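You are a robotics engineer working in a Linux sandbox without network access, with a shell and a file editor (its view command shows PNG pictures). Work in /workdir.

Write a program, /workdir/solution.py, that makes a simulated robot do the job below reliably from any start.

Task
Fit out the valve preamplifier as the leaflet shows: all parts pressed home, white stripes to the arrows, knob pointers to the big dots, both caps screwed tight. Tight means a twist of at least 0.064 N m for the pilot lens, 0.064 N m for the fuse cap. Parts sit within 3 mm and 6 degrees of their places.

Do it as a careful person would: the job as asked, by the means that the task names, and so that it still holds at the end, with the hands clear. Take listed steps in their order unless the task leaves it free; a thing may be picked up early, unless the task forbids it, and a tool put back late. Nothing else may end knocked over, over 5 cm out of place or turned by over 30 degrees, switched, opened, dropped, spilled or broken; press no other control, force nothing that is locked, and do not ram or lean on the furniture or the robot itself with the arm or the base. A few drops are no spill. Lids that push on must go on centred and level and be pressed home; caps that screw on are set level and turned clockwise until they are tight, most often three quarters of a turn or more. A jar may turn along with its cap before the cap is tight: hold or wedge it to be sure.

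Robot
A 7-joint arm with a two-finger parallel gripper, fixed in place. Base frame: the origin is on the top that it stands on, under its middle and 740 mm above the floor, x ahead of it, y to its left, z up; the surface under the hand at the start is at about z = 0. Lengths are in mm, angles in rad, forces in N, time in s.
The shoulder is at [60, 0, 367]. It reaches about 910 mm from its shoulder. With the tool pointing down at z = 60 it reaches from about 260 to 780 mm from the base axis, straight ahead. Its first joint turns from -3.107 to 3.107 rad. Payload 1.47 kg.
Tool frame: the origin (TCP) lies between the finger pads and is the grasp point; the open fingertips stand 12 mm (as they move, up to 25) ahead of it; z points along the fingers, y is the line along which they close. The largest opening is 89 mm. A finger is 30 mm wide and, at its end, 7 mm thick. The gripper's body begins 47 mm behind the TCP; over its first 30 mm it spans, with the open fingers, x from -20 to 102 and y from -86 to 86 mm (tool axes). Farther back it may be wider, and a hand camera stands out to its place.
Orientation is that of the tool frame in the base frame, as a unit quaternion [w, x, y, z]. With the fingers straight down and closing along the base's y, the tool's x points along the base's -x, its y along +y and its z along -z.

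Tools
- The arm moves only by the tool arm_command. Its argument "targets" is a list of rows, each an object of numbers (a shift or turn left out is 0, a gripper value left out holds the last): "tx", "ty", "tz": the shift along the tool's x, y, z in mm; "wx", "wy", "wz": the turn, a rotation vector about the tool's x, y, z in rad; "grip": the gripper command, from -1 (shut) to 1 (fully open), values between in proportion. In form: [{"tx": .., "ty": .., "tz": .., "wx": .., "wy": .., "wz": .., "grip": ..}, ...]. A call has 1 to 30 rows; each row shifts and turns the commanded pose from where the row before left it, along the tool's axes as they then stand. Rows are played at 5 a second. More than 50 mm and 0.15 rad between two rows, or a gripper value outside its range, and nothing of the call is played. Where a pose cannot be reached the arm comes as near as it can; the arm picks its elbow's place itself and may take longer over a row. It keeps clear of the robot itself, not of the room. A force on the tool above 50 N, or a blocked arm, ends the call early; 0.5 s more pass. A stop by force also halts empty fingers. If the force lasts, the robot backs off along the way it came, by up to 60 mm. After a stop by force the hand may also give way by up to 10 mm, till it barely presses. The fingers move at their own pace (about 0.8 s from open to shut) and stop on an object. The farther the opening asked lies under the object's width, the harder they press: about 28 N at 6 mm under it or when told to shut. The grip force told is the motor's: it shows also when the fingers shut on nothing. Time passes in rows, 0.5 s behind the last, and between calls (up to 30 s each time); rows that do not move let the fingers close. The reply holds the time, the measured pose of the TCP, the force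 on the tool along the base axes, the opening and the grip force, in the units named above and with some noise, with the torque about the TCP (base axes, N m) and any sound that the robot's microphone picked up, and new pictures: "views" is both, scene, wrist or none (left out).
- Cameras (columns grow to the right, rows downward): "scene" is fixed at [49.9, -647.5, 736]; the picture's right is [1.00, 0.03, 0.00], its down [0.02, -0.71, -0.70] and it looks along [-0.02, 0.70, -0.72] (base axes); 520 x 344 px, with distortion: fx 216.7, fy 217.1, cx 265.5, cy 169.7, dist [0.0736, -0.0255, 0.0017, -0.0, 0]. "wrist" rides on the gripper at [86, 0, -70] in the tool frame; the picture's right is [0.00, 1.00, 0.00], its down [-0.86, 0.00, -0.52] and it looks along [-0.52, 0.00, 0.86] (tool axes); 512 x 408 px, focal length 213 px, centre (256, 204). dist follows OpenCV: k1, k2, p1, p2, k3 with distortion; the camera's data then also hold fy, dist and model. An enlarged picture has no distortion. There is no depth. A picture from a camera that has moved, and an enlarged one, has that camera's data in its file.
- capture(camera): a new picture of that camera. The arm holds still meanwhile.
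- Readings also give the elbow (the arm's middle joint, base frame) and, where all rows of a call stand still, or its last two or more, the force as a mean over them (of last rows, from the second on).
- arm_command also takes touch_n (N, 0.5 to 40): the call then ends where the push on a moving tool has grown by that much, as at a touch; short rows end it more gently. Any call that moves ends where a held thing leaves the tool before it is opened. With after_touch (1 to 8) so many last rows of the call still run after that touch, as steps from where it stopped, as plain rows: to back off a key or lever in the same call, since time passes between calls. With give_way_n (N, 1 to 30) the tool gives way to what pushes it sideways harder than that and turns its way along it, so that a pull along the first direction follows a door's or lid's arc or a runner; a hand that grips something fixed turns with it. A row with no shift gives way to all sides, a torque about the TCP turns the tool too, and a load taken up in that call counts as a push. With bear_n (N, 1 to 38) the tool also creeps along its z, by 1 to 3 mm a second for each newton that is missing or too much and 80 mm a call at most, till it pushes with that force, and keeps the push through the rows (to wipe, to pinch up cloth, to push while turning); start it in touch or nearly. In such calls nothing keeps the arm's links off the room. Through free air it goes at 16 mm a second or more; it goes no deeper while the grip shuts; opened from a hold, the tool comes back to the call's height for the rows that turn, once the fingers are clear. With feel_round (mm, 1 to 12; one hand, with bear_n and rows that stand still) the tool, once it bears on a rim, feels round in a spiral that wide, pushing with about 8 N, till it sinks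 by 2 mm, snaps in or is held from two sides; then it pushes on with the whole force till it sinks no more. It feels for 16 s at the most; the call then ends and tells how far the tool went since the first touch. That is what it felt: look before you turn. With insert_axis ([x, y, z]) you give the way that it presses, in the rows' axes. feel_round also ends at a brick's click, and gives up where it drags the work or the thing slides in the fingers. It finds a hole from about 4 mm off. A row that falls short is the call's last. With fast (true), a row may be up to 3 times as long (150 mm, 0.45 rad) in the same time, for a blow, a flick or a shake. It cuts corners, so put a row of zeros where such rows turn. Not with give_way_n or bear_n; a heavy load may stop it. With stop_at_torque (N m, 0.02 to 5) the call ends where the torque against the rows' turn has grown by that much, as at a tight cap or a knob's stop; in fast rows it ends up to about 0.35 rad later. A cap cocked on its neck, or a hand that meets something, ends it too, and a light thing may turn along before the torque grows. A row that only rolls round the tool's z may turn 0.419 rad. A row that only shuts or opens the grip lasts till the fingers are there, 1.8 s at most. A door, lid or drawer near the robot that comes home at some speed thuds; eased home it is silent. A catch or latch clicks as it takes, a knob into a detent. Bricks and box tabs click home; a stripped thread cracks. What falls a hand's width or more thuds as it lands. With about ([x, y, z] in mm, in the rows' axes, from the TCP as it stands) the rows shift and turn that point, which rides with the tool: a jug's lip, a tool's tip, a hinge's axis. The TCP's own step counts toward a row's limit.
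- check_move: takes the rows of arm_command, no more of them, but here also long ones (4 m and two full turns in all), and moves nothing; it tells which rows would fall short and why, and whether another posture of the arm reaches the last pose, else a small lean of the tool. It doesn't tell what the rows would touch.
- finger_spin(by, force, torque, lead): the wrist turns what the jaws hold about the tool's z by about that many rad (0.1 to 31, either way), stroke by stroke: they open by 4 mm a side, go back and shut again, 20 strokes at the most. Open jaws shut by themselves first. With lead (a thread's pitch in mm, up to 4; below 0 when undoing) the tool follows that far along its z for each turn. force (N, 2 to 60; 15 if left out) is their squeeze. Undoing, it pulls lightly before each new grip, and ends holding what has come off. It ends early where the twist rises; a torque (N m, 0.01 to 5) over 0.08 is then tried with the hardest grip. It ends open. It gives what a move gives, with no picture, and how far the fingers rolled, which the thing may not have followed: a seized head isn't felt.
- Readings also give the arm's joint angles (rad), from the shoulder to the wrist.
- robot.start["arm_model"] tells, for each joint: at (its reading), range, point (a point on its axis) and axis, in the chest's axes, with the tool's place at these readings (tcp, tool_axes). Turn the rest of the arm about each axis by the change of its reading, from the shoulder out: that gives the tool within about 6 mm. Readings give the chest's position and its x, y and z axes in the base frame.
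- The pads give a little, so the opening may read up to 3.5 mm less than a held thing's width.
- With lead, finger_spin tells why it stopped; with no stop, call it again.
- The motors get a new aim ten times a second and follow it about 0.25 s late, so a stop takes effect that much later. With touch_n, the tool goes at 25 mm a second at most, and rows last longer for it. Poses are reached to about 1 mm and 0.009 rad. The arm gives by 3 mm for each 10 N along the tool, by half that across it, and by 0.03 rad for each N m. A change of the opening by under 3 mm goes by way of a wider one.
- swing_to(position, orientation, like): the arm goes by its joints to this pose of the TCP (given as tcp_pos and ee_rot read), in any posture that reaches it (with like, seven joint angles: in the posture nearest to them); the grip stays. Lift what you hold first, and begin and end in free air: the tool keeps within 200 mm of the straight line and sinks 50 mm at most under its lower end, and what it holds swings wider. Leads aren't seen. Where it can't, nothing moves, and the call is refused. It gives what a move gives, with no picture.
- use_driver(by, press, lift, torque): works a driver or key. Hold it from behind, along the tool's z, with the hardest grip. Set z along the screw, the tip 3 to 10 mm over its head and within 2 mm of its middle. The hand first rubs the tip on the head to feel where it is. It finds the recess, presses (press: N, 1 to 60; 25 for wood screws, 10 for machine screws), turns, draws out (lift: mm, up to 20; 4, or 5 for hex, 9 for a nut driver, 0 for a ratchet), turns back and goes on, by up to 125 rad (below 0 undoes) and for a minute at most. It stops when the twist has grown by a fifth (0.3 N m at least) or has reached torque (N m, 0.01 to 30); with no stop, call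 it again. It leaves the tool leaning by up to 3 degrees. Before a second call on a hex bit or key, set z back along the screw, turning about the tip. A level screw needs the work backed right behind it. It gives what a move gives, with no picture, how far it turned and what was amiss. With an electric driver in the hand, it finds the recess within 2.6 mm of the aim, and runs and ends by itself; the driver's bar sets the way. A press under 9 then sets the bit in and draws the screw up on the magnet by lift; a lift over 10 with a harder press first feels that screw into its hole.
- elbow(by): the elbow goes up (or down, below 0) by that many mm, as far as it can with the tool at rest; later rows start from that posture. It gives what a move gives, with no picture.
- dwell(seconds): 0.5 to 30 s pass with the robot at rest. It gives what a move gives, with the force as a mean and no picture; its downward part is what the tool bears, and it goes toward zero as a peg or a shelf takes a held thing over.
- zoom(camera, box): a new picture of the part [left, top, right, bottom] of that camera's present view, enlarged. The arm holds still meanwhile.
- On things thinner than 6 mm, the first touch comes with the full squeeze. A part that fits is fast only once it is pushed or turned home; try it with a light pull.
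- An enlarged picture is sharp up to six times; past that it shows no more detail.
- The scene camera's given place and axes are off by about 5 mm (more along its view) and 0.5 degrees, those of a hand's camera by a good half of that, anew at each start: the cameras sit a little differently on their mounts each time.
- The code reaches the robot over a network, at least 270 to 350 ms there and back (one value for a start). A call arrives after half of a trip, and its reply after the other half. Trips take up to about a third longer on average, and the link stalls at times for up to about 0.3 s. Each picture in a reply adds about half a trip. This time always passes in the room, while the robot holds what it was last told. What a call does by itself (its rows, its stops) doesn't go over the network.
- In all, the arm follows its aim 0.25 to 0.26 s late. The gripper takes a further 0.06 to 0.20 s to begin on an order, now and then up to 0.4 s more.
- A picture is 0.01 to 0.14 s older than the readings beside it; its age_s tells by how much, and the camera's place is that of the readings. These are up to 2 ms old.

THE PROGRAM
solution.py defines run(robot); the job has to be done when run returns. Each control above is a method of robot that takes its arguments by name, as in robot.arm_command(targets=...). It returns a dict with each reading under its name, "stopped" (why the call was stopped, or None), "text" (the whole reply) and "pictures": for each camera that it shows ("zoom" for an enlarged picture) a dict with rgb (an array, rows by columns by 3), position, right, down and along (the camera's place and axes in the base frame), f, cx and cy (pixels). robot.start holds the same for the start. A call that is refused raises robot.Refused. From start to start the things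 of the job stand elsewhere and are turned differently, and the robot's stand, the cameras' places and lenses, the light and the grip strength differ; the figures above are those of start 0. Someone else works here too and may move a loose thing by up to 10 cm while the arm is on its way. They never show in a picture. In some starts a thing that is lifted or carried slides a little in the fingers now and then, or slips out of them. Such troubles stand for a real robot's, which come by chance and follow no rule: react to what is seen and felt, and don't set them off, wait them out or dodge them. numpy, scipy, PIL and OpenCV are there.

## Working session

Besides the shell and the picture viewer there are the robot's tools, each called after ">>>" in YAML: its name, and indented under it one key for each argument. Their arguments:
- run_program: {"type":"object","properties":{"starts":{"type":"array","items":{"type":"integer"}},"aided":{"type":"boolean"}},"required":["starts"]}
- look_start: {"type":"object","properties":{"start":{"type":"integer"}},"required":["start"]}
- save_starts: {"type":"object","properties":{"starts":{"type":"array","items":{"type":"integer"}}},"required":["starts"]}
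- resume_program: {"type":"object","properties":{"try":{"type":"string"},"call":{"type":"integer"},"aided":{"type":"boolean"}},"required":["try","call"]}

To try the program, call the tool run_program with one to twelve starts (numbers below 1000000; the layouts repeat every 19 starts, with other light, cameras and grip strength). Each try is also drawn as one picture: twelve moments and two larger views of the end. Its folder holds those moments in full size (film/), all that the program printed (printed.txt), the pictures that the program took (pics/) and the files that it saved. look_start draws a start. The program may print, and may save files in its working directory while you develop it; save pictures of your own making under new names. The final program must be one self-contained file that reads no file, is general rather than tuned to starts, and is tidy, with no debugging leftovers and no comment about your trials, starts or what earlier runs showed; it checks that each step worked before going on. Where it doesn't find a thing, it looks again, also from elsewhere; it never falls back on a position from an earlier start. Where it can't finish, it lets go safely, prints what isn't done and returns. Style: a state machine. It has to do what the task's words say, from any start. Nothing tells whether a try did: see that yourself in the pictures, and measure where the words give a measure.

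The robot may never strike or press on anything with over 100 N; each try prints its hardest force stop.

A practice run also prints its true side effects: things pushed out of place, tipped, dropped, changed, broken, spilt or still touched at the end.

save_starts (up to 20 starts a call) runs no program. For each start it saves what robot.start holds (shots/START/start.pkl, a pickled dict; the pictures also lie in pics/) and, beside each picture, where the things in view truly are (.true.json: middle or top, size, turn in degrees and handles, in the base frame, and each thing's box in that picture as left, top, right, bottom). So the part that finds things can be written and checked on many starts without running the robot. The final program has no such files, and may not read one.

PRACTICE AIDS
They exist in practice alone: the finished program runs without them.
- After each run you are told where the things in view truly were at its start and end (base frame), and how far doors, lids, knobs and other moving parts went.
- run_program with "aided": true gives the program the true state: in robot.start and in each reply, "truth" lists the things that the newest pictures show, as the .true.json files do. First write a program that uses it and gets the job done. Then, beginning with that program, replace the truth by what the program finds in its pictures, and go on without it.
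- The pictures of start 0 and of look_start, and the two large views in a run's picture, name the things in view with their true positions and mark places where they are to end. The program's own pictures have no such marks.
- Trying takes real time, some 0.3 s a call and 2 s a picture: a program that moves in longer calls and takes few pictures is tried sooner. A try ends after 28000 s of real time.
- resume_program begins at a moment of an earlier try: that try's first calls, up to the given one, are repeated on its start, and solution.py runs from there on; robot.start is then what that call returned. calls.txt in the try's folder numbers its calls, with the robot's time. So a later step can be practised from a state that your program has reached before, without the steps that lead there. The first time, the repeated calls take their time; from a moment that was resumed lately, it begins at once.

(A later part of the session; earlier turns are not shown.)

View /workdir/tmp/a.png

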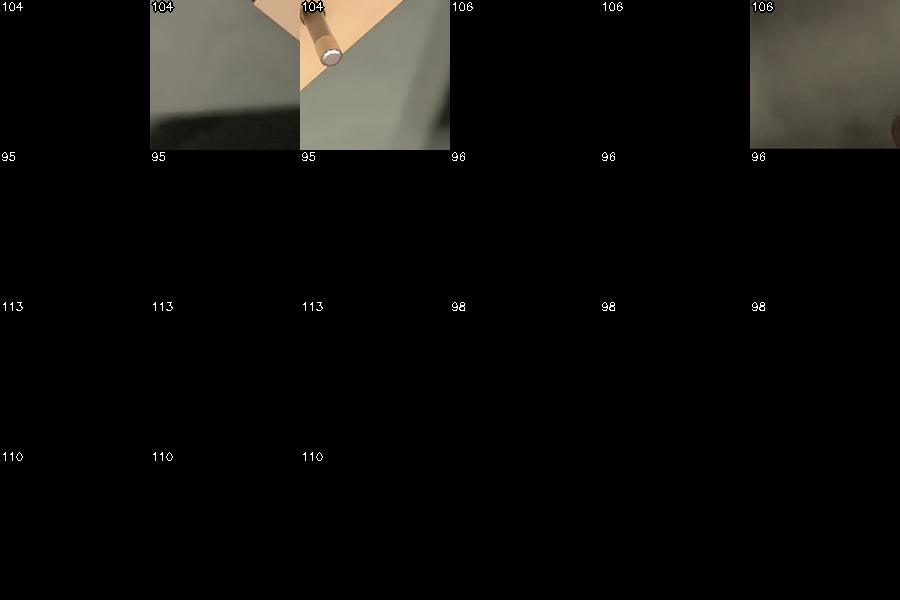

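```bash
cd /workdir; ls; wc -l src/*
```

```text
pics
runs
shots
solution.py
src
start0
tmp
   131 src/00_head.py
   199 src/10_arm.py
   135 src/15_solids.py
   201 src/20_vision.py
   217 src/25_fixtures.py
   144 src/30_parts.py
   184 src/35_finding.py
   167 src/45_workplace.py
   252 src/50_grips.py
    78 src/55_pushes.py
   182 src/60_pilot.py
   191 src/65_eye.py
   424 src/70_job.py
  2505 total
```

```bash
cd /workdir; cat src/65_eye.py
```

```text
# ------------------------------------------------------------ finding things out

SWEEPS = ([(420, 90, 10, np.linspace(-115, 95, 11)), (330, 270, 0, np.linspace(115, -95, 8))],
          [(420, 270, 10, np.linspace(-95, 115, 11)), (330, 90, 0, np.linspace(95, -115, 8))])
WHOLE_VIEW = (0, 0, 512, 408)
LEAST_MERIT, CLEAR_MARK, CLEAR_MARK_LYING = 0.07, 0.3, 0.5
SLIDES = np.array(list(product(range(-6, 15), range(-4, 5), np.arange(-15, 16, 3) * DEG)))


def of_the_bench(pictures):
    return [picture for picture in pictures if strangeness(picture.tints()[::8, ::8]).mean() < 0.95]


def credit(part):
    """A guess's merit against that which close pictures usually give such a part: little for glass, much for solid things."""
    return part.merit / {"power valve": 0.32, "rectifier": 0.4, "pre valve": 0.38, "fuse": 0.26, "bulb": 0.33}.get(part.kind, 0.48)


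def is_real(part, share):
    """Whether enough of its edges were met; the few of a small part are often met by chance."""
    return share > (0.58 if part.shape.radius < 4 else 0.36) and credit(part) * share > (0.2 if part.shape.has_pins else 0.25)


def with_mark(part, pictures, screens, most=np.pi):
    """The part, turned by so much at most to where these pictures show its mark, and how clearly they do."""
    angle, clearness = find_mark(part, pictures, screens) if part.shape.mark else (0.0, 1.0)
    return (part.turned(angle), clearness) if clearness > 0.2 and abs(angle) <= most else (part, 0.0)


class Eye:
    """Answers questions about the workplace from pictures."""

    def __init__(self, pilot):
        self.pilot, self.place, self.arm = pilot, pilot.place, pilot.arm
        self.close_pictures = []

    def views(self, point, count, radius, distance, slants, screens=(), earlier=(), side=0 * Z):
        """Pictures of a place from several sides."""
        pictures = list(earlier)
        for _ in range(count):
            picture = self.pilot.view(point, radius, distance, slants, apart_from(pictures, point, side), screens)
            pictures += [picture] * (picture is not None)
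        return pictures

    def survey(self):
        """Finds the chassis, the furniture and the parts, and how the camera sits; tells whether the chassis is there."""
        place, pictures = self.place, []
        for rounds in SWEEPS:
            pictures += self.pilot.sweep(rounds)
            chassis = Fixture(CHASSIS_MARKS, chassis_solids, Pose())
            chassis = chassis.spotted(pictures, Chart(SHOULDER + X * 100, 800, 5.0), np.arange(0, 360, 4) * DEG)
            if calibrate(chassis, pictures):
                break
        else:
            return False
        place.chassis, place.chassis_home = chassis, chassis.pose
        measure_bench_tint(pictures, chassis.pose)
        pictures = of_the_bench(pictures)
        place.take_stock(pictures)
        place.guesses = place.search(pictures, list(SHAPES), chassis.pose.p, 650)
        middle, close = chassis.pose.out(Z * 60), []
        for distance in (330, 200, 260, 200, 330, 220):
            close = self.views(middle, 1, 120 + distance / 4, distance, (0.35, 0.7), earlier=close)
        calibrate(chassis, close + pictures)
        print("survey", place.chassis.pose.p.round(1), "%.1f" % (heading_of(place.chassis.pose.R[:, 0]) / DEG), len(place.loose()), self.pilot.lens.error.round(3))  # DEBUG
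        LOG.append(("world", world_of(place), self.pilot.lens))  # DEBUG
        return True

    def identify(self, guess, pictures, screens):
        """The part that close pictures show at the place of a guess; None if they show none."""
        kinds, clues = list(filter(self.place.missing, SHAPES)), [Clues(picture.reduced(guess.middle, 1.3), []) for picture in pictures]
        starts = [replace(guess, pose=guess.pose.shifted(guess.axis * slide)) for slide in ([0] if guess.stands else [-10, 0, 10])]
        found = self.place.search(pictures, kinds, guess.middle, 22, guess.fallen, 1) + [polish(start, clues, (3, 3, 1.5, 0.75)) for start in starts]
        fits = [refine(part, pictures, screens) for part in sorted(found, key=credit)[:-6:-1] if credit(part) > 0.3]
        print(" identify", guess.kind, guess.middle.round(), "%.2f:" % guess.merit, [(part.kind, "%.2f" % part.merit, "%.2f" % share) for part, share in fits])  # DEBUG
        return max((fit for fit in fits if is_real(*fit)), key=lambda fit: credit(fit[0]) * fit[1], default=[None])[0]

    def study(self, guess):
        """What really is at the place of a guess, seen from close by, with its mark if that shows; None if nothing is."""
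        screens, radius = self.place.screens(guess), 45 + 0.4 * guess.shape.height
        slants = (0.6, 0.85) if guess.shape.has_pins and guess.stands else (0.45, 0.7)
        pictures = self.views(guess.middle, 2, radius, 230, slants, screens)
        part = self.identify(guess, pictures, screens) if pictures else None
        if part is None:
            LOG.append(("nothing", guess, pictures, TRUTH[0]))  # DEBUG
            return None
        for more in (0, 1, 1, 1):
            pictures = self.views(part.middle, more, radius, 230, slants, screens, pictures)
            part, clearness = with_mark(refine(part, pictures, screens)[0], pictures, screens)
            if clearness > (CLEAR_MARK if part.stands else CLEAR_MARK_LYING):
                break
        self.close_pictures = pictures
        print(" study", part.kind, part.middle.round(1), part.axis.round(2), "mark %.2f views %d" % (clearness, len(pictures)), off_truth(part))  # DEBUG
        return replace(part, marked=bool(clearness > (0 if part.stands else CLEAR_MARK_LYING)), sure=True, fallen=guess.fallen, moves=guess.moves)

    def seek(self, kind, point, radius):
        """Looks round a place for a part that has been moved or has fallen."""
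        point, block = vec(point[0], point[1], 20), self.place.block_for(kind)
        if block and block.solids[0].distance(point) < 30:
            self.find_again(block)
        pictures = self.views(point, 3, radius + 40, 330, (0.25, 0.5), self.place.furniture())
        self.add_guesses(pictures, kind, point, radius)

    def seek_everywhere(self, kind, rounds):
        self.pilot.travel(sweep_pose(*rounds[0][:3], rounds[0][3][0]), FULL_OPENING)
        self.add_guesses(of_the_bench(self.pilot.sweep(rounds)), kind, self.place.chassis.pose.p, 700)

    def add_guesses(self, pictures, kind, point, radius):
        known = [part for part in self.place.loose() if part.sure]
        found = self.place.search(pictures, [kind], point, radius, fallen=True) if pictures else []
        print(" seek", kind, point.round(), radius, [(part.middle.round().tolist(), round(float(part.merit), 2)) for part in sorted(found, key=lambda part: -part.merit)[:4]])  # DEBUG
        self.place.guesses += [replace(part, fallen=True) for part in found if part.merit > LEAST_MERIT and not any(map(part.clashes, known))]

    def still_there(self, part):
        """The part as a last picture from above it shows it; None if it is not as it was."""
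        picture, screens = self.pilot.picture_of(part.middle, 25 + 0.5 * part.shape.height), self.place.screens(part)
        alone, share = refine(part, [picture], screens)
        turned, clearness = with_mark(alone, [picture], screens)
        LOG.append(("hover", part, self.close_pictures + [picture], TRUTH[0]))  # DEBUG
        print(" still there: share %.2f moved" % share, (alone.middle - part.middle).round(1), "mark %.1f %.2f" % (turned.pose.gap(alone.pose)[1] / DEG, clearness))  # DEBUG
        if share < 0.3 or norm(alone.middle - part.middle) > 3.5 or (part.marked and clearness > 0.45 and turned.pose.gap(alone.pose)[1] > 15 * DEG):
            return None
        pictures = self.close_pictures + [picture]
        return with_mark(refine(part, pictures, screens, (1, 0.5))[0], pictures, screens, 10 * DEG)[0]

    def stayed(self, fixture, load):
        """Whether a picture from where the hand is shows a fixture at its known place."""
        picture, below = self.pilot.picture(WHOLE_VIEW), fixture.pose.into(self.arm.pose.p)
        pose, share = settle(fixture.marks, fixture.pose, [picture], (3, 1.5, 0.8), [load] + self.place.solids())
        print(" fixture %.2f" % share, (pose.out(below) - self.arm.pose.p).round(1), end="")  # DEBUG
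        return share > 0.6 and norm(pose.out(below) - self.arm.pose.p) < 1.3

    def find_again(self, fixture):
        """Measures a fixture's place anew; tells whether it was found."""
        middle = fixture.pose.out(Z * fixture.marks[0, 2])
        pictures = self.views(middle, 3, fixture.solids[0].bound + 70, 330, (0.2, 0.45))
        for widely in (False, True):
            seen = fixture.spotted(pictures, Chart(middle, 350, 4.0), np.arange(-60, 61, 3) * DEG) if widely else copy(fixture)
            screens = self.place.fitted_solids(seen.pose) if fixture is self.place.chassis else [part.solid for part in self.place.loose()]
            if seen.refit(pictures, (9, 6, 4, 3, 1.5, 0.8), screens):
                print(" found again", widely, (seen.pose.p - fixture.pose.p).round(1), "%.1f" % (seen.pose.gap(fixture.pose)[1] / DEG))  # DEBUG
                fixture.pose = seen.pose
                return True
        print(" not found again")  # DEBUG
        return False

    def hand_picture(self, part):
        tool = self.arm.pose
        picture = self.pilot.picture_of(tool.out(part.middle), 20 + 0.55 * part.shape.height)
        picture.told = tool.inverse() @ picture.told
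        LOG.append(("hand", part, picture, tool, TRUTH[0]))  # DEBUG
        return picture

    def in_hand(self, part):
        """How a part really sits between the fingers, from how it is thought to; both in the tool's frame."""
        picture, down = self.hand_picture(part), unit(-self.arm.pose.R[2] * vec(1, 0, 1))
        pivot, turns = part.pose.p + part.axis * dot(part.axis, 10 * Z - part.pose.p), turn(np.outer(SLIDES[:, 2], Y))
        feet = pivot + turns @ (part.pose.p - pivot) + SLIDES[:, :2] @ [down, np.cross(down, Y)]
        scores = agreements(part.shape, feet, turns @ part.axis, [Clues(picture.reduced(part.middle, 2.0), [])], 72)[0][:, 0]
        scores = scores * np.exp(-0.15 * norm(SLIDES / vec(14, 4, 0.1)))
        best, slack = scores.argmax(), vec(0.7, 0.1, 0.7, 0.002, 0.015, 0.002)
        pose, share = fit(part.shape.edges, part.pose, [picture], slack, (2, 1, 0.6))
        print(" in hand: %.2f/%.2f" % (scores[best], scores[norm(SLIDES / vec(1, 1, 0.05)) < 1.5].max()), SLIDES[best].round(2), "share %.2f" % share, end="")  # DEBUG
        gain = scores[best] / (scores[norm(SLIDES / vec(1, 1, 0.05)) < 1.5].max() + 0.001)
        if gain > 1.2:
            slid, its_share = fit(part.shape.edges, Pose(feet[best], turns[best] @ part.pose.R), [picture], 2 * slack, (2, 1, 0.6))
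            print(" SLID? %.2f" % its_share, end="")  # DEBUG
            pose = slid if its_share > share * max(1.55 / gain, 1.0) else pose
        seen = replace(part, pose=pose)
        turned, clearness = with_mark(seen, [picture], [], 25 * DEG) if part.shape.has_pins else (seen, 0.0)
        print(" moved", (pose.p - part.pose.p).round(1), "%.1f" % (pose.gap(part.pose)[1] / DEG), "mark %.1f %.2f" % (turned.pose.gap(pose)[1] / DEG, clearness), off_truth(replace(part, pose=self.arm.pose @ (turned if clearness > CLEAR_MARK else seen).pose)))  # DEBUG
        return turned if clearness > CLEAR_MARK else seen

    def inspect(self, seat):
        """The part in a seat, seen from more sides if the first picture leaves doubt; None if it does not show."""
        part = self.place.fitted_part(seat)
        radius, screens = 25 + 0.5 * part.shape.height, self.place.screens(part)
        slants, side = ((0.6, 0.85), part.pose.R[:, 0]) if part.shape.has_pins else ((0.35, 0.6), 0 * Z)
        pictures = [self.pilot.picture_of(part.middle, radius)]
        for more, reaches in ((0, (2, 1)), (1, (2, 1)), (1, (8, 5, 3, 1.5, 0.8))):
            pictures = self.views(part.middle, more, radius, 230, slants, screens, pictures, side)
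            pose, share = fit(part.shape.edges, part.pose, pictures, vec(0.7, 0.7, 6, 0.002, 0.002, 0), reaches, screens)
            seen, clearness = with_mark(replace(part, pose=pose), pictures, screens)
            shift, twist = part.pose.gap(seen.pose)
            print(" seated: share %.2f" % share, (pose.p - part.pose.p).round(1), "mark %.1f %.2f" % (twist / DEG, clearness), off_truth(part))  # DEBUG
            if share > 0.45 and clearness > CLEAR_MARK and shift < (4.5 if seat.screwed else 2) and twist < 3 * DEG:
                break
        LOG.append(("seated", part, pictures, TRUTH[0]))  # DEBUG
        return replace(seen, marked=bool(clearness > CLEAR_MARK)) if share > 0.35 else None
```

```bash
cd /workdir; cat src/70_job.py
```

```text
# ----------------------------------------------------------------------- job

class State(Enum):
    SURVEY = auto()
    CHOOSE = auto()
    SEARCH = auto()
    LOOK = auto()
    PLAN = auto()
    MAKE_ROOM = auto()
    SHIFT_CHASSIS = auto()
    PICK = auto()
    CARRY = auto()
    PUT = auto()
    TIGHTEN = auto()
    PRESS = auto()
    CHECK = auto()
    RECOVER = auto()
    REPLAN = auto()
    FINISH = auto()
    END = auto()


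MOST_LOOKS, MOST_SEARCHES, MOST_SETBACKS, MOST_CHASSIS_SHIFTS, MOST_REFITS = 28, 3, 6, 6, 2
HIGHEST_COST, COST_OF_FAILURE = 9.0, 1.5
SEATING_FORCE, TIGHT_TORQUE, LEAST_SCREWING, THREAD_PITCH = 11.0, 0.1, 8.5, 1.5
MOST_TWIST, MOST_HEIGHT = 4.5 * DEG, 2.2


class Job:
    """The state machine. Each state has a method of its name, which gives the next state."""

    def __init__(self, robot):
        self.arm, self.place = Arm(robot), Workplace()
        self.pilot = Pilot(self.arm, self.place)
        self.eye = Eye(self.pilot)
        self.seat = self.part = self.plan = self.held = None
        self.early, self.stuck, self.failed = [], [], []
        self.tries, self.setbacks, self.pressed = Counter(), 0, False

    def run(self):
        state = State.SURVEY
        while state is not State.END:
            try:
                state = getattr(self, "on_" + state.name.lower())()
            except (Trouble, self.arm.robot.Refused) as trouble:
                print(f"{state.name.lower()}: {trouble}")
                self.setbacks += 1
                self.failed += [self.plan] * (state in (State.PICK, State.CARRY, State.PUT))
                state = State.END if state is State.FINISH else State.RECOVER if self.setbacks <= MOST_SETBACKS else State.FINISH

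    def may_try(self, what, most):
        """Counts a try at something; tells whether it is one of the first so many."""
        self.tries[what] += 1
        return self.tries[what] <= most

    # Finding the next part and a way to move it

    def on_survey(self):
        if not self.eye.survey():
            return State.FINISH
        self.early = hemmed_in_later(self.place)
        print("early", [part.kind for part in self.early])  # DEBUG
        return State.CHOOSE

    def on_choose(self):
        """Takes up an open seat of the first step that is not done, and a part for it."""
        place = self.place
        open_ = place.open_seats()
        if not open_:
            return State.FINISH
        step = next(step for step in STEPS if open_[0] in step)
        self.seat = min((seat for seat in step if seat in open_), key=lambda seat: self.tries[seat] // 4)
        self.setbacks, self.stuck = 0, []
        if place.lack_of_room(place.chassis.pose) > 2 and self.may_try((step[0], "shift"), 1):
            return State.SHIFT_CHASSIS
        loose = place.loose()
        self.part = next(iter([part for part in loose if part in self.early] + [part for part in loose if part.kind == self.seat.kind]), None)
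        print("==", self.seat.name, "t", round(self.arm.reply["t"]))  # DEBUG
        return State.LOOK if self.part else State.SEARCH

    def on_search(self):
        """Looks over the whole bench again for the part that the seat needs."""
        kind = self.seat.kind
        if not self.may_try(kind, MOST_SEARCHES):
            return State.FINISH
        self.eye.seek_everywhere(kind, SWEEPS[self.tries[kind] % 2])
        return State.CHOOSE

    def on_look(self):
        if not self.may_try(self.seat, MOST_LOOKS):
            return State.FINISH
        guess, self.part = self.part, self.eye.study(self.part)
        self.place.forget(guess)
        if self.part:
            self.place.note(self.part)
        if self.part and self.part.kind == guess.kind:
            return State.PLAN
        if guess.sure or (guess.merit > 0.14 and not guess.fallen):
            self.eye.seek(guess.kind, guess.middle, 130)
        return State.CHOOSE

    def on_plan(self):
        """Finds a way to bring the part to its seat, or else to a place from which it can be taken better."""
        planner, part = Planner(self.place, self.part), self.part
        wanted = part.kind == self.seat.kind and part.marked
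        choices = [(lambda: seat_targets(self.place, self.seat) * wanted, 0), (planner.standing_targets, 1.3), (planner.lying_targets, 4.2)]
        for again in (False, True):
            self.pilot.straighten(anyway=again)
            self.plan, bound = None, HIGHEST_COST
            for targets, least in choices[:2 if part.stands else 3]:
                if bound > least + 0.7 * part.moves:
                    better = sorted((plan for plan in planner.plans(targets()) if self.rating(plan) < bound), key=self.rating)
                    self.plan = next(filter(self.is_possible, better), self.plan)
                    bound = self.rating(self.plan) if self.plan else bound
            if self.plan:
                g = part.pose.inverse() @ self.plan.take  # DEBUG
                print(" plan %.1f" % self.plan.cost, "seat" if self.plan.target.seat else self.plan.target.pose.p.round(), "slant %.0f" % (angle_between(g.R[:, 2], -Z) / DEG), "gap", self.plan.gap, "w", self.plan.width)  # DEBUG
                return State.PICK
        print(" no plan; take cost %.1f" % planner.take_cost)  # DEBUG
        LOG.append(("noplan", world_of(self.place), part))  # DEBUG
        return State.MAKE_ROOM

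    def rating(self, plan):
        """A plan's cost, and more for each one like it that has failed."""
        return plan.cost + COST_OF_FAILURE * sum(alike(plan.take, other.take) or alike(plan.put, other.put) for other in self.failed)

    def hovers(self, plan):
        """The poses above where the part is taken and where it is put, at which the hand's swings end."""
        relief, hand = self.pilot.relief(), hand_points(round(plan.opening))
        load = (plan.put.inverse() @ plan.goal).out(self.part.shape.skin())
        return (self.pilot.hover(plan.take.shifted(40 * way_out(plan.take.R)), hand, relief),
                self.pilot.hover(plan.put.shifted(Z * (plan.target.depth + 25)), np.r_[hand, load], relief))

    def is_possible(self, plan):
        first, second = self.hovers(plan)
        second, last = (self.pilot.flipping_pose(second),) * 2 if needs_flip(second.p, second.R) else (second, plan.put)
        relief, hand = self.pilot.relief(), hand_points(round(plan.opening))
        legs = [self.pilot.route(*ends, hand, relief) for ends in ((self.arm.pose, first), (first, second))]
        return all(legs) and self.arm.can_follow(plan.opening, legs[0] + [plan.take], legs[1] + [last])

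    # Making room

    def on_make_room(self):
        """Frees a part that cannot be taken: by moving a neighbour first, or else by pushing the part."""
        place, part = self.place, self.part
        self.stuck.append(part)
        enough = min(Planner(place, part).take_cost, HIGHEST_COST - 2) - 1
        for other in sorted((other for other in place.loose() if other not in self.stuck), key=lambda other: norm(other.middle - part.middle))[:4]:
            if Planner(place, part, place.solids([part, other])).take_cost < enough:
                print(" neighbour", other.kind)  # DEBUG
                self.part = other
                return State.LOOK
        for part in [part for part in self.stuck if part in place.loose()]:
            outcome = self.shove(part_pushes(place, part), 12)
            if outcome:
                place.forget(part)
                self.part = replace(part, pose=outcome, fallen=True)
                place.note(self.part)
                return State.LOOK
        return State.CHOOSE

    def on_shift_chassis(self):
        """Pushes the chassis a little, as a seat is too near the robot."""
        place, chassis = self.place, self.place.chassis
        outcome = self.shove(chassis_pushes(place), 40)
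        if outcome is None:
            return State.CHOOSE
        chassis.pose = outcome
        if not self.eye.find_again(chassis):
            raise Trouble("the chassis is not to be seen")
        print(" lack %.1f" % place.lack_of_room(chassis.pose), place.chassis_home.gap(chassis.pose))  # DEBUG
        return State.SHIFT_CHASSIS if place.lack_of_room(chassis.pose) > 2 and self.may_try("shift", MOST_CHASSIS_SHIFTS) else State.CHOOSE

    def shove(self, pushes, force):
        """Does the first of these pushes that the arm can do; gives its outcome, or None if there is none."""
        arm, pilot, hand = self.arm, self.pilot, hand_points(SHUT)
        pilot.straighten(anyway=True)
        for push in pushes[:12]:
            back, relief = -push.start.R[:, 2], pilot.relief()
            route = pilot.route(arm.pose, pilot.hover(push.start.shifted(40 * back), hand, relief), hand, relief)
            if route and arm.can_follow(SHUT, route + [push.start], [push.start.shifted(push.shift)]):
                print(" push %.1f" % push.cost, push.start.p.round(), push.shift.round(), back.round(2))  # DEBUG
                pilot.travel(route[-1], SHUT)
                if not arm.close_in(push.start, back, (40,), 20.0) or not arm.close_in(push.start, back, (15, 0), touch_n=6):
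                    raise Trouble(f"the fingers met something on their way to a push: {arm.hindrance}")
                end = push.start.shifted(push.shift)
                for _ in range(4):
                    if arm.pose.gap(end)[0] < 3 or not arm.follow([end], 4.0, touch_n=force):
                        break
                    print(" pushed", (arm.pose.p - push.start.p).round(1), arm.force, arm.hindrance)  # DEBUG
                print(" pushed", (arm.pose.p - push.start.p).round(1), arm.force, arm.hindrance)  # DEBUG
                arm.ease_off()
                arm.close_in(arm.pose.shifted(-5 * unit(push.shift)), back, (0, 40), 10.0)
                pilot.rise()
                return push.outcome
        print(" no push among", len(pushes))  # DEBUG
        return None

    # Moving a part

    def on_pick(self):
        arm, plan = self.arm, self.plan
        self.pilot.travel(self.hovers(plan)[0], plan.opening)
        part = self.eye.still_there(self.part)
        if part is None:
            return State.LOOK
        take, way = part.pose @ self.part.pose.inverse() @ plan.take, way_out(plan.take.R)
        if arm.close_in(take, way, (40,), 20.0):
            arm.close_in(take, way, (20, 4, 1, 0), touch_n=6)
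        if norm(arm.pose.p - take.p) > 3:
            raise Trouble(f"the fingers did not get to the {part.kind}: {arm.hindrance}")
        if part.sink:
            arm.follow([take.shifted(-Z * 2)], 1.0, touch_n=2)
            arm.ease_off()
        print(" take miss", (arm.pose.p - take.p).round(1), end="")  # DEBUG
        arm.grip(0)
        print(" width", arm.width, "force", arm.force, arm.reply["grip_force"])  # DEBUG
        if not self.holds():
            arm.grip(plan.opening)
            raise Trouble(f"the fingers did not close on the {part.kind}")
        self.place.forget(self.part)
        self.hold(replace(part, pose=between_pads(arm.pose.inverse() @ part.pose)))
        self.eye.hand_picture(self.held)  # DEBUG
        if not arm.shift(way * 30, 10.0):
            raise Trouble(f"the {part.kind} did not come up: {arm.hindrance}")
        return State.CARRY

    def hold(self, part):
        """Notes what is in the hand, in the tool's frame."""
        self.held, self.place.in_hand = part, part and part.kind
        self.pilot.load = part.pose.out(part.shape.skin()) if part else np.zeros((0, 3))

    def holds(self):
        return -4.5 < self.arm.width - self.plan.width < 5

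    def let_go(self):
        """Opens the fingers a little and draws them off the part."""
        arm = self.arm
        arm.ease_off()
        arm.grip(self.plan.width + 2 * RELEASE_GAP)
        self.hold(None)
        arm.shift(way_out(arm.pose.R) * 30, 10.0)
        self.pilot.rise()

    @property
    def carried(self):
        """The part in the hand, in the base frame."""
        return replace(self.held, pose=self.arm.pose @ self.held.pose)

    @property
    def put_pose(self):
        return self.plan.goal @ self.held.pose.inverse()

    def height_left(self):
        return self.arm.pose.p[2] - self.put_pose.p[2]

    def on_carry(self):
        """Brings the part just above its target, and measures there where that is and how the part sits in the hand."""
        arm, plan, target, fixture = self.arm, self.plan, self.plan.target, self.plan.target.fixture
        if target.screwed and abs(arm.joints[2]) > 0.4:
            self.pilot.straighten(anyway=True)
        self.pilot.go_above(self.put_pose.shifted(Z * (target.depth + 25)))
        if fixture and not self.eye.stayed(fixture, self.carried.solid):
            before, aimed_at = fixture.pose, plan.goal
            if not self.eye.find_again(fixture):
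                raise Trouble(f"the place for the {self.held.kind} is not to be seen")
            plan.goal = fixture.pose @ before.inverse() @ aimed_at
            if norm(plan.goal.p - aimed_at.p) > 10:
                raise Trouble(f"the place for the {self.held.kind} has moved")
            self.pilot.go_above(self.put_pose.shifted(Z * (target.depth + 25)))
        if not arm.close_in(self.put_pose, Z, (target.depth + 20,), touch_n=5) or not self.holds():
            raise Trouble(f"the {self.held.kind} did not arrive above its place")
        before = self.put_pose
        self.hold(self.eye.in_hand(self.held))
        shift, twist = before.gap(self.put_pose)
        if shift > 6 or twist > 7 * DEG:
            raise Trouble(f"the {self.held.kind} has shifted in the fingers")
        return State.PUT

    def on_put(self):
        arm, target, put = self.arm, self.plan.target, self.put_pose
        snaps, arm.news = target.snaps, ""

        def arrived():
            return "heard: snap" in arm.news if snaps else self.height_left() < 2.5

        free = arm.close_in(put, Z, (target.depth + 9, target.depth + 4), touch_n=5)
        print(" trim", end="")  # DEBUG
        free = free and arm.trim(put.shifted(Z * (target.depth + 3)), touch_n=5)
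        if free and arm.close_in(put, Z, np.arange(17, target.depth - 6, 20)[::-1], 4.0, touch_n=5):
            arm.follow([put.shifted(-Z * (6 if snaps else 0 if target.short else 3))], 1.5, touch_n=SEATING_FORCE if snaps else 3)
        print(" put", (arm.pose.p - put.p).round(1), arm.force, "snap" in arm.news, end="")  # DEBUG
        if target.depth and not arrived() and self.holds():
            if self.height_left() < 4:
                arm.follow([put.shifted(-Z * 9)], 1.5, touch_n=SEATING_FORCE)
            else:
                arm.ease_off()
                arm.call("arm_command", targets=[{}] * 3, bear_n=SEATING_FORCE, feel_round=4, insert_axis=(-Z @ arm.pose.R).tolist())
            print(" felt", (arm.pose.p - put.p).round(1), arm.force, "snap" in arm.news, str(arm.reply["stopped"])[:90], end="")  # DEBUG
        print()  # DEBUG
        if not self.holds() or not (arrived() or self.height_left() < 5):
            self.held.marked &= not self.held.shape.has_pins
            raise Trouble(f"the {self.held.kind} did not go in")
        if target.screwed:
            return State.TIGHTEN
        if not target.seat:
            self.place.note(replace(self.held, pose=self.plan.rest, moves=self.held.moves + 1))
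            self.let_go()
            return State.CHOOSE
        home = snaps and arrived()
        self.leave_in_seat()
        return State.CHECK if home else State.PRESS

    def leave_in_seat(self):
        self.place.fitted.append(self.seat)
        self.failed, self.pressed = [], False
        self.let_go()

    def on_tighten(self):
        """Screws a cap down. One that binds early or never gets tight is taken off again."""
        arm, middle, rolled = self.arm, self.put_pose.p, 0.0
        arm.ease_off()
        for _ in range(6):
            if rolled and norm((arm.pose.p - middle)[:2]) > 1.5:
                arm.follow([Pose([*middle[:2], arm.pose.p[2]], axes_from(-Z, arm.pose.R[:, 0]))], 4.0, touch_n=8)
            arm.call("finger_spin", by=4.4, lead=THREAD_PITCH, torque=TIGHT_TORQUE, force=20)
            rolled += abs(float(re.search(r"fingers rolled: (\S+)", arm.reply["text"])[1]))
            print(" spin", (arm.pose.p - self.put_pose.p).round(1), rolled, arm.reply["stopped"], arm.reply["joint angles"])  # DEBUG
            if "rose" in arm.reply["text"]:
                break
        least = LEAST_SCREWING if self.may_try((self.seat, "screw"), 1) else LEAST_SCREWING / 2
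        if "rose to the torque" in arm.reply["text"] and rolled > least:
            self.leave_in_seat()
            return State.CHECK
        arm.call("finger_spin", by=-min(rolled + 4, 30), lead=-THREAD_PITCH, force=30)
        arm.grip(0)
        raise Trouble(f"the {self.held.kind} did not screw down as it should")

    # Making sure

    def on_press(self):
        """Presses a part home from above with the fingers shut, and feels how high it stands."""
        arm, part = self.arm, self.place.fitted_part(self.seat)
        press, self.pressed = press_pose(self.place, part), True
        if press is None:
            return State.CHECK
        self.pilot.go_above(press.shifted(Z * 30), SHUT)
        if arm.close_in(press, Z, (20, 14), touch_n=5):
            arm.follow([press.shifted(-Z * 8)], 1.5, touch_n=SEATING_FORCE + 4 if self.seat.snaps else 5)
        height = arm.pose.p[2] - press.p[2]
        print(" pressed", (arm.pose.p - press.p).round(1), arm.force)  # DEBUG
        arm.follow([press.shifted(Z * 50)], 20.0)
        arm.grip(50)
        if abs(height) < MOST_HEIGHT + 1:
            return State.CHECK
        return self.reopen_seat(replace(part, pose=part.pose.shifted(Z * max(height, 0))))

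    def on_check(self):
        """Looks whether the part sits home and, if it has a mark, faces the right way."""
        due, seen = self.place.fitted_part(self.seat), self.eye.inspect(self.seat)
        if not self.pressed and not self.seat.screwed and (seen is None or seen.pose.p[2] > due.pose.p[2] + MOST_HEIGHT):
            return State.PRESS
        if seen and seen.marked and due.pose.gap(seen.pose)[1] > MOST_TWIST and self.may_try((self.seat, "refit"), MOST_REFITS):
            return self.reopen_seat(due)
        return State.CHOOSE

    def reopen_seat(self, part):
        """Counts what is in the seat as a loose part again."""
        print(f"the {self.seat.name} does not sit right")
        self.place.fitted.remove(self.seat)
        self.part = replace(part, sure=True, merit=1.0, fallen=True)
        self.place.note(self.part)
        return State.LOOK

    # When something has gone wrong

    def on_recover(self):
        """Backs off, and goes on from how things then stand."""
        arm, place = self.arm, self.place
        lost, lost_at = place.in_hand if self.held and not self.holds() else None, arm.pose.p
        print(" recover", arm.pose.p.round(), arm.force, arm.width, arm.reply["stopped"], arm.reply["joint angles"], self.held and off_truth(self.carried))  # DEBUG
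        if lost:
            self.hold(None)
        arm.shift((Z if self.held else way_out(arm.pose.R)) * 40, 10.0)
        if not place.chassis:
            return State.SURVEY
        self.pilot.rise()
        self.pilot.straighten(anyway=True)
        if lost:
            self.eye.seek(lost, lost_at, 200)
        return State.REPLAN if self.held else State.CHOOSE

    def on_replan(self):
        """Finds a new way for the part in the hand: to its seat once more, after that to some free place."""
        planner, tool, width = Planner(self.place, self.carried), self.arm.pose, self.plan.width
        again = self.plan.target.seat is not None and self.held.marked and self.setbacks < 3
        choices = [lambda: seat_targets(self.place, self.seat) * again, planner.standing_targets, planner.lying_targets]
        plans = next(filter(None, (planner.plans_as_held(tool, width, targets()) for targets in choices)), None)
        if not plans:
            return State.FINISH
        self.plan = min(plans, key=lambda plan: plan.cost + COST_OF_FAILURE * sum(alike(plan.put, other.put) for other in self.failed))
        print(" replan %.1f" % self.plan.cost, "seat" if self.plan.target.seat else self.plan.goal.p.round())  # DEBUG
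        return State.CARRY

    def on_finish(self):
        """Lets go, takes the hand clear, and says what is not done."""
        undone = [seat.name for seat in self.place.open_seats()]
        print("Not done: " + ", ".join(undone) if undone else "All parts are fitted.")
        if self.held:
            self.arm.shift(-Z * self.arm.pose.p[2], 10.0, touch_n=4)
            self.let_go()
        self.arm.shift(Z * max(260 - self.arm.pose.p[2], 0))
        return State.END


def between_pads(pose):
    """A pose in the tool's frame as the closing pads leave it: centred between them, its axis along them."""
    return Pose(pose.p * vec(1, 0, 1), axes_from(pose.R[:, 2] * vec(1, 0, 1), pose.R[:, 0]))


def run(robot):
    Job(robot).run()
```

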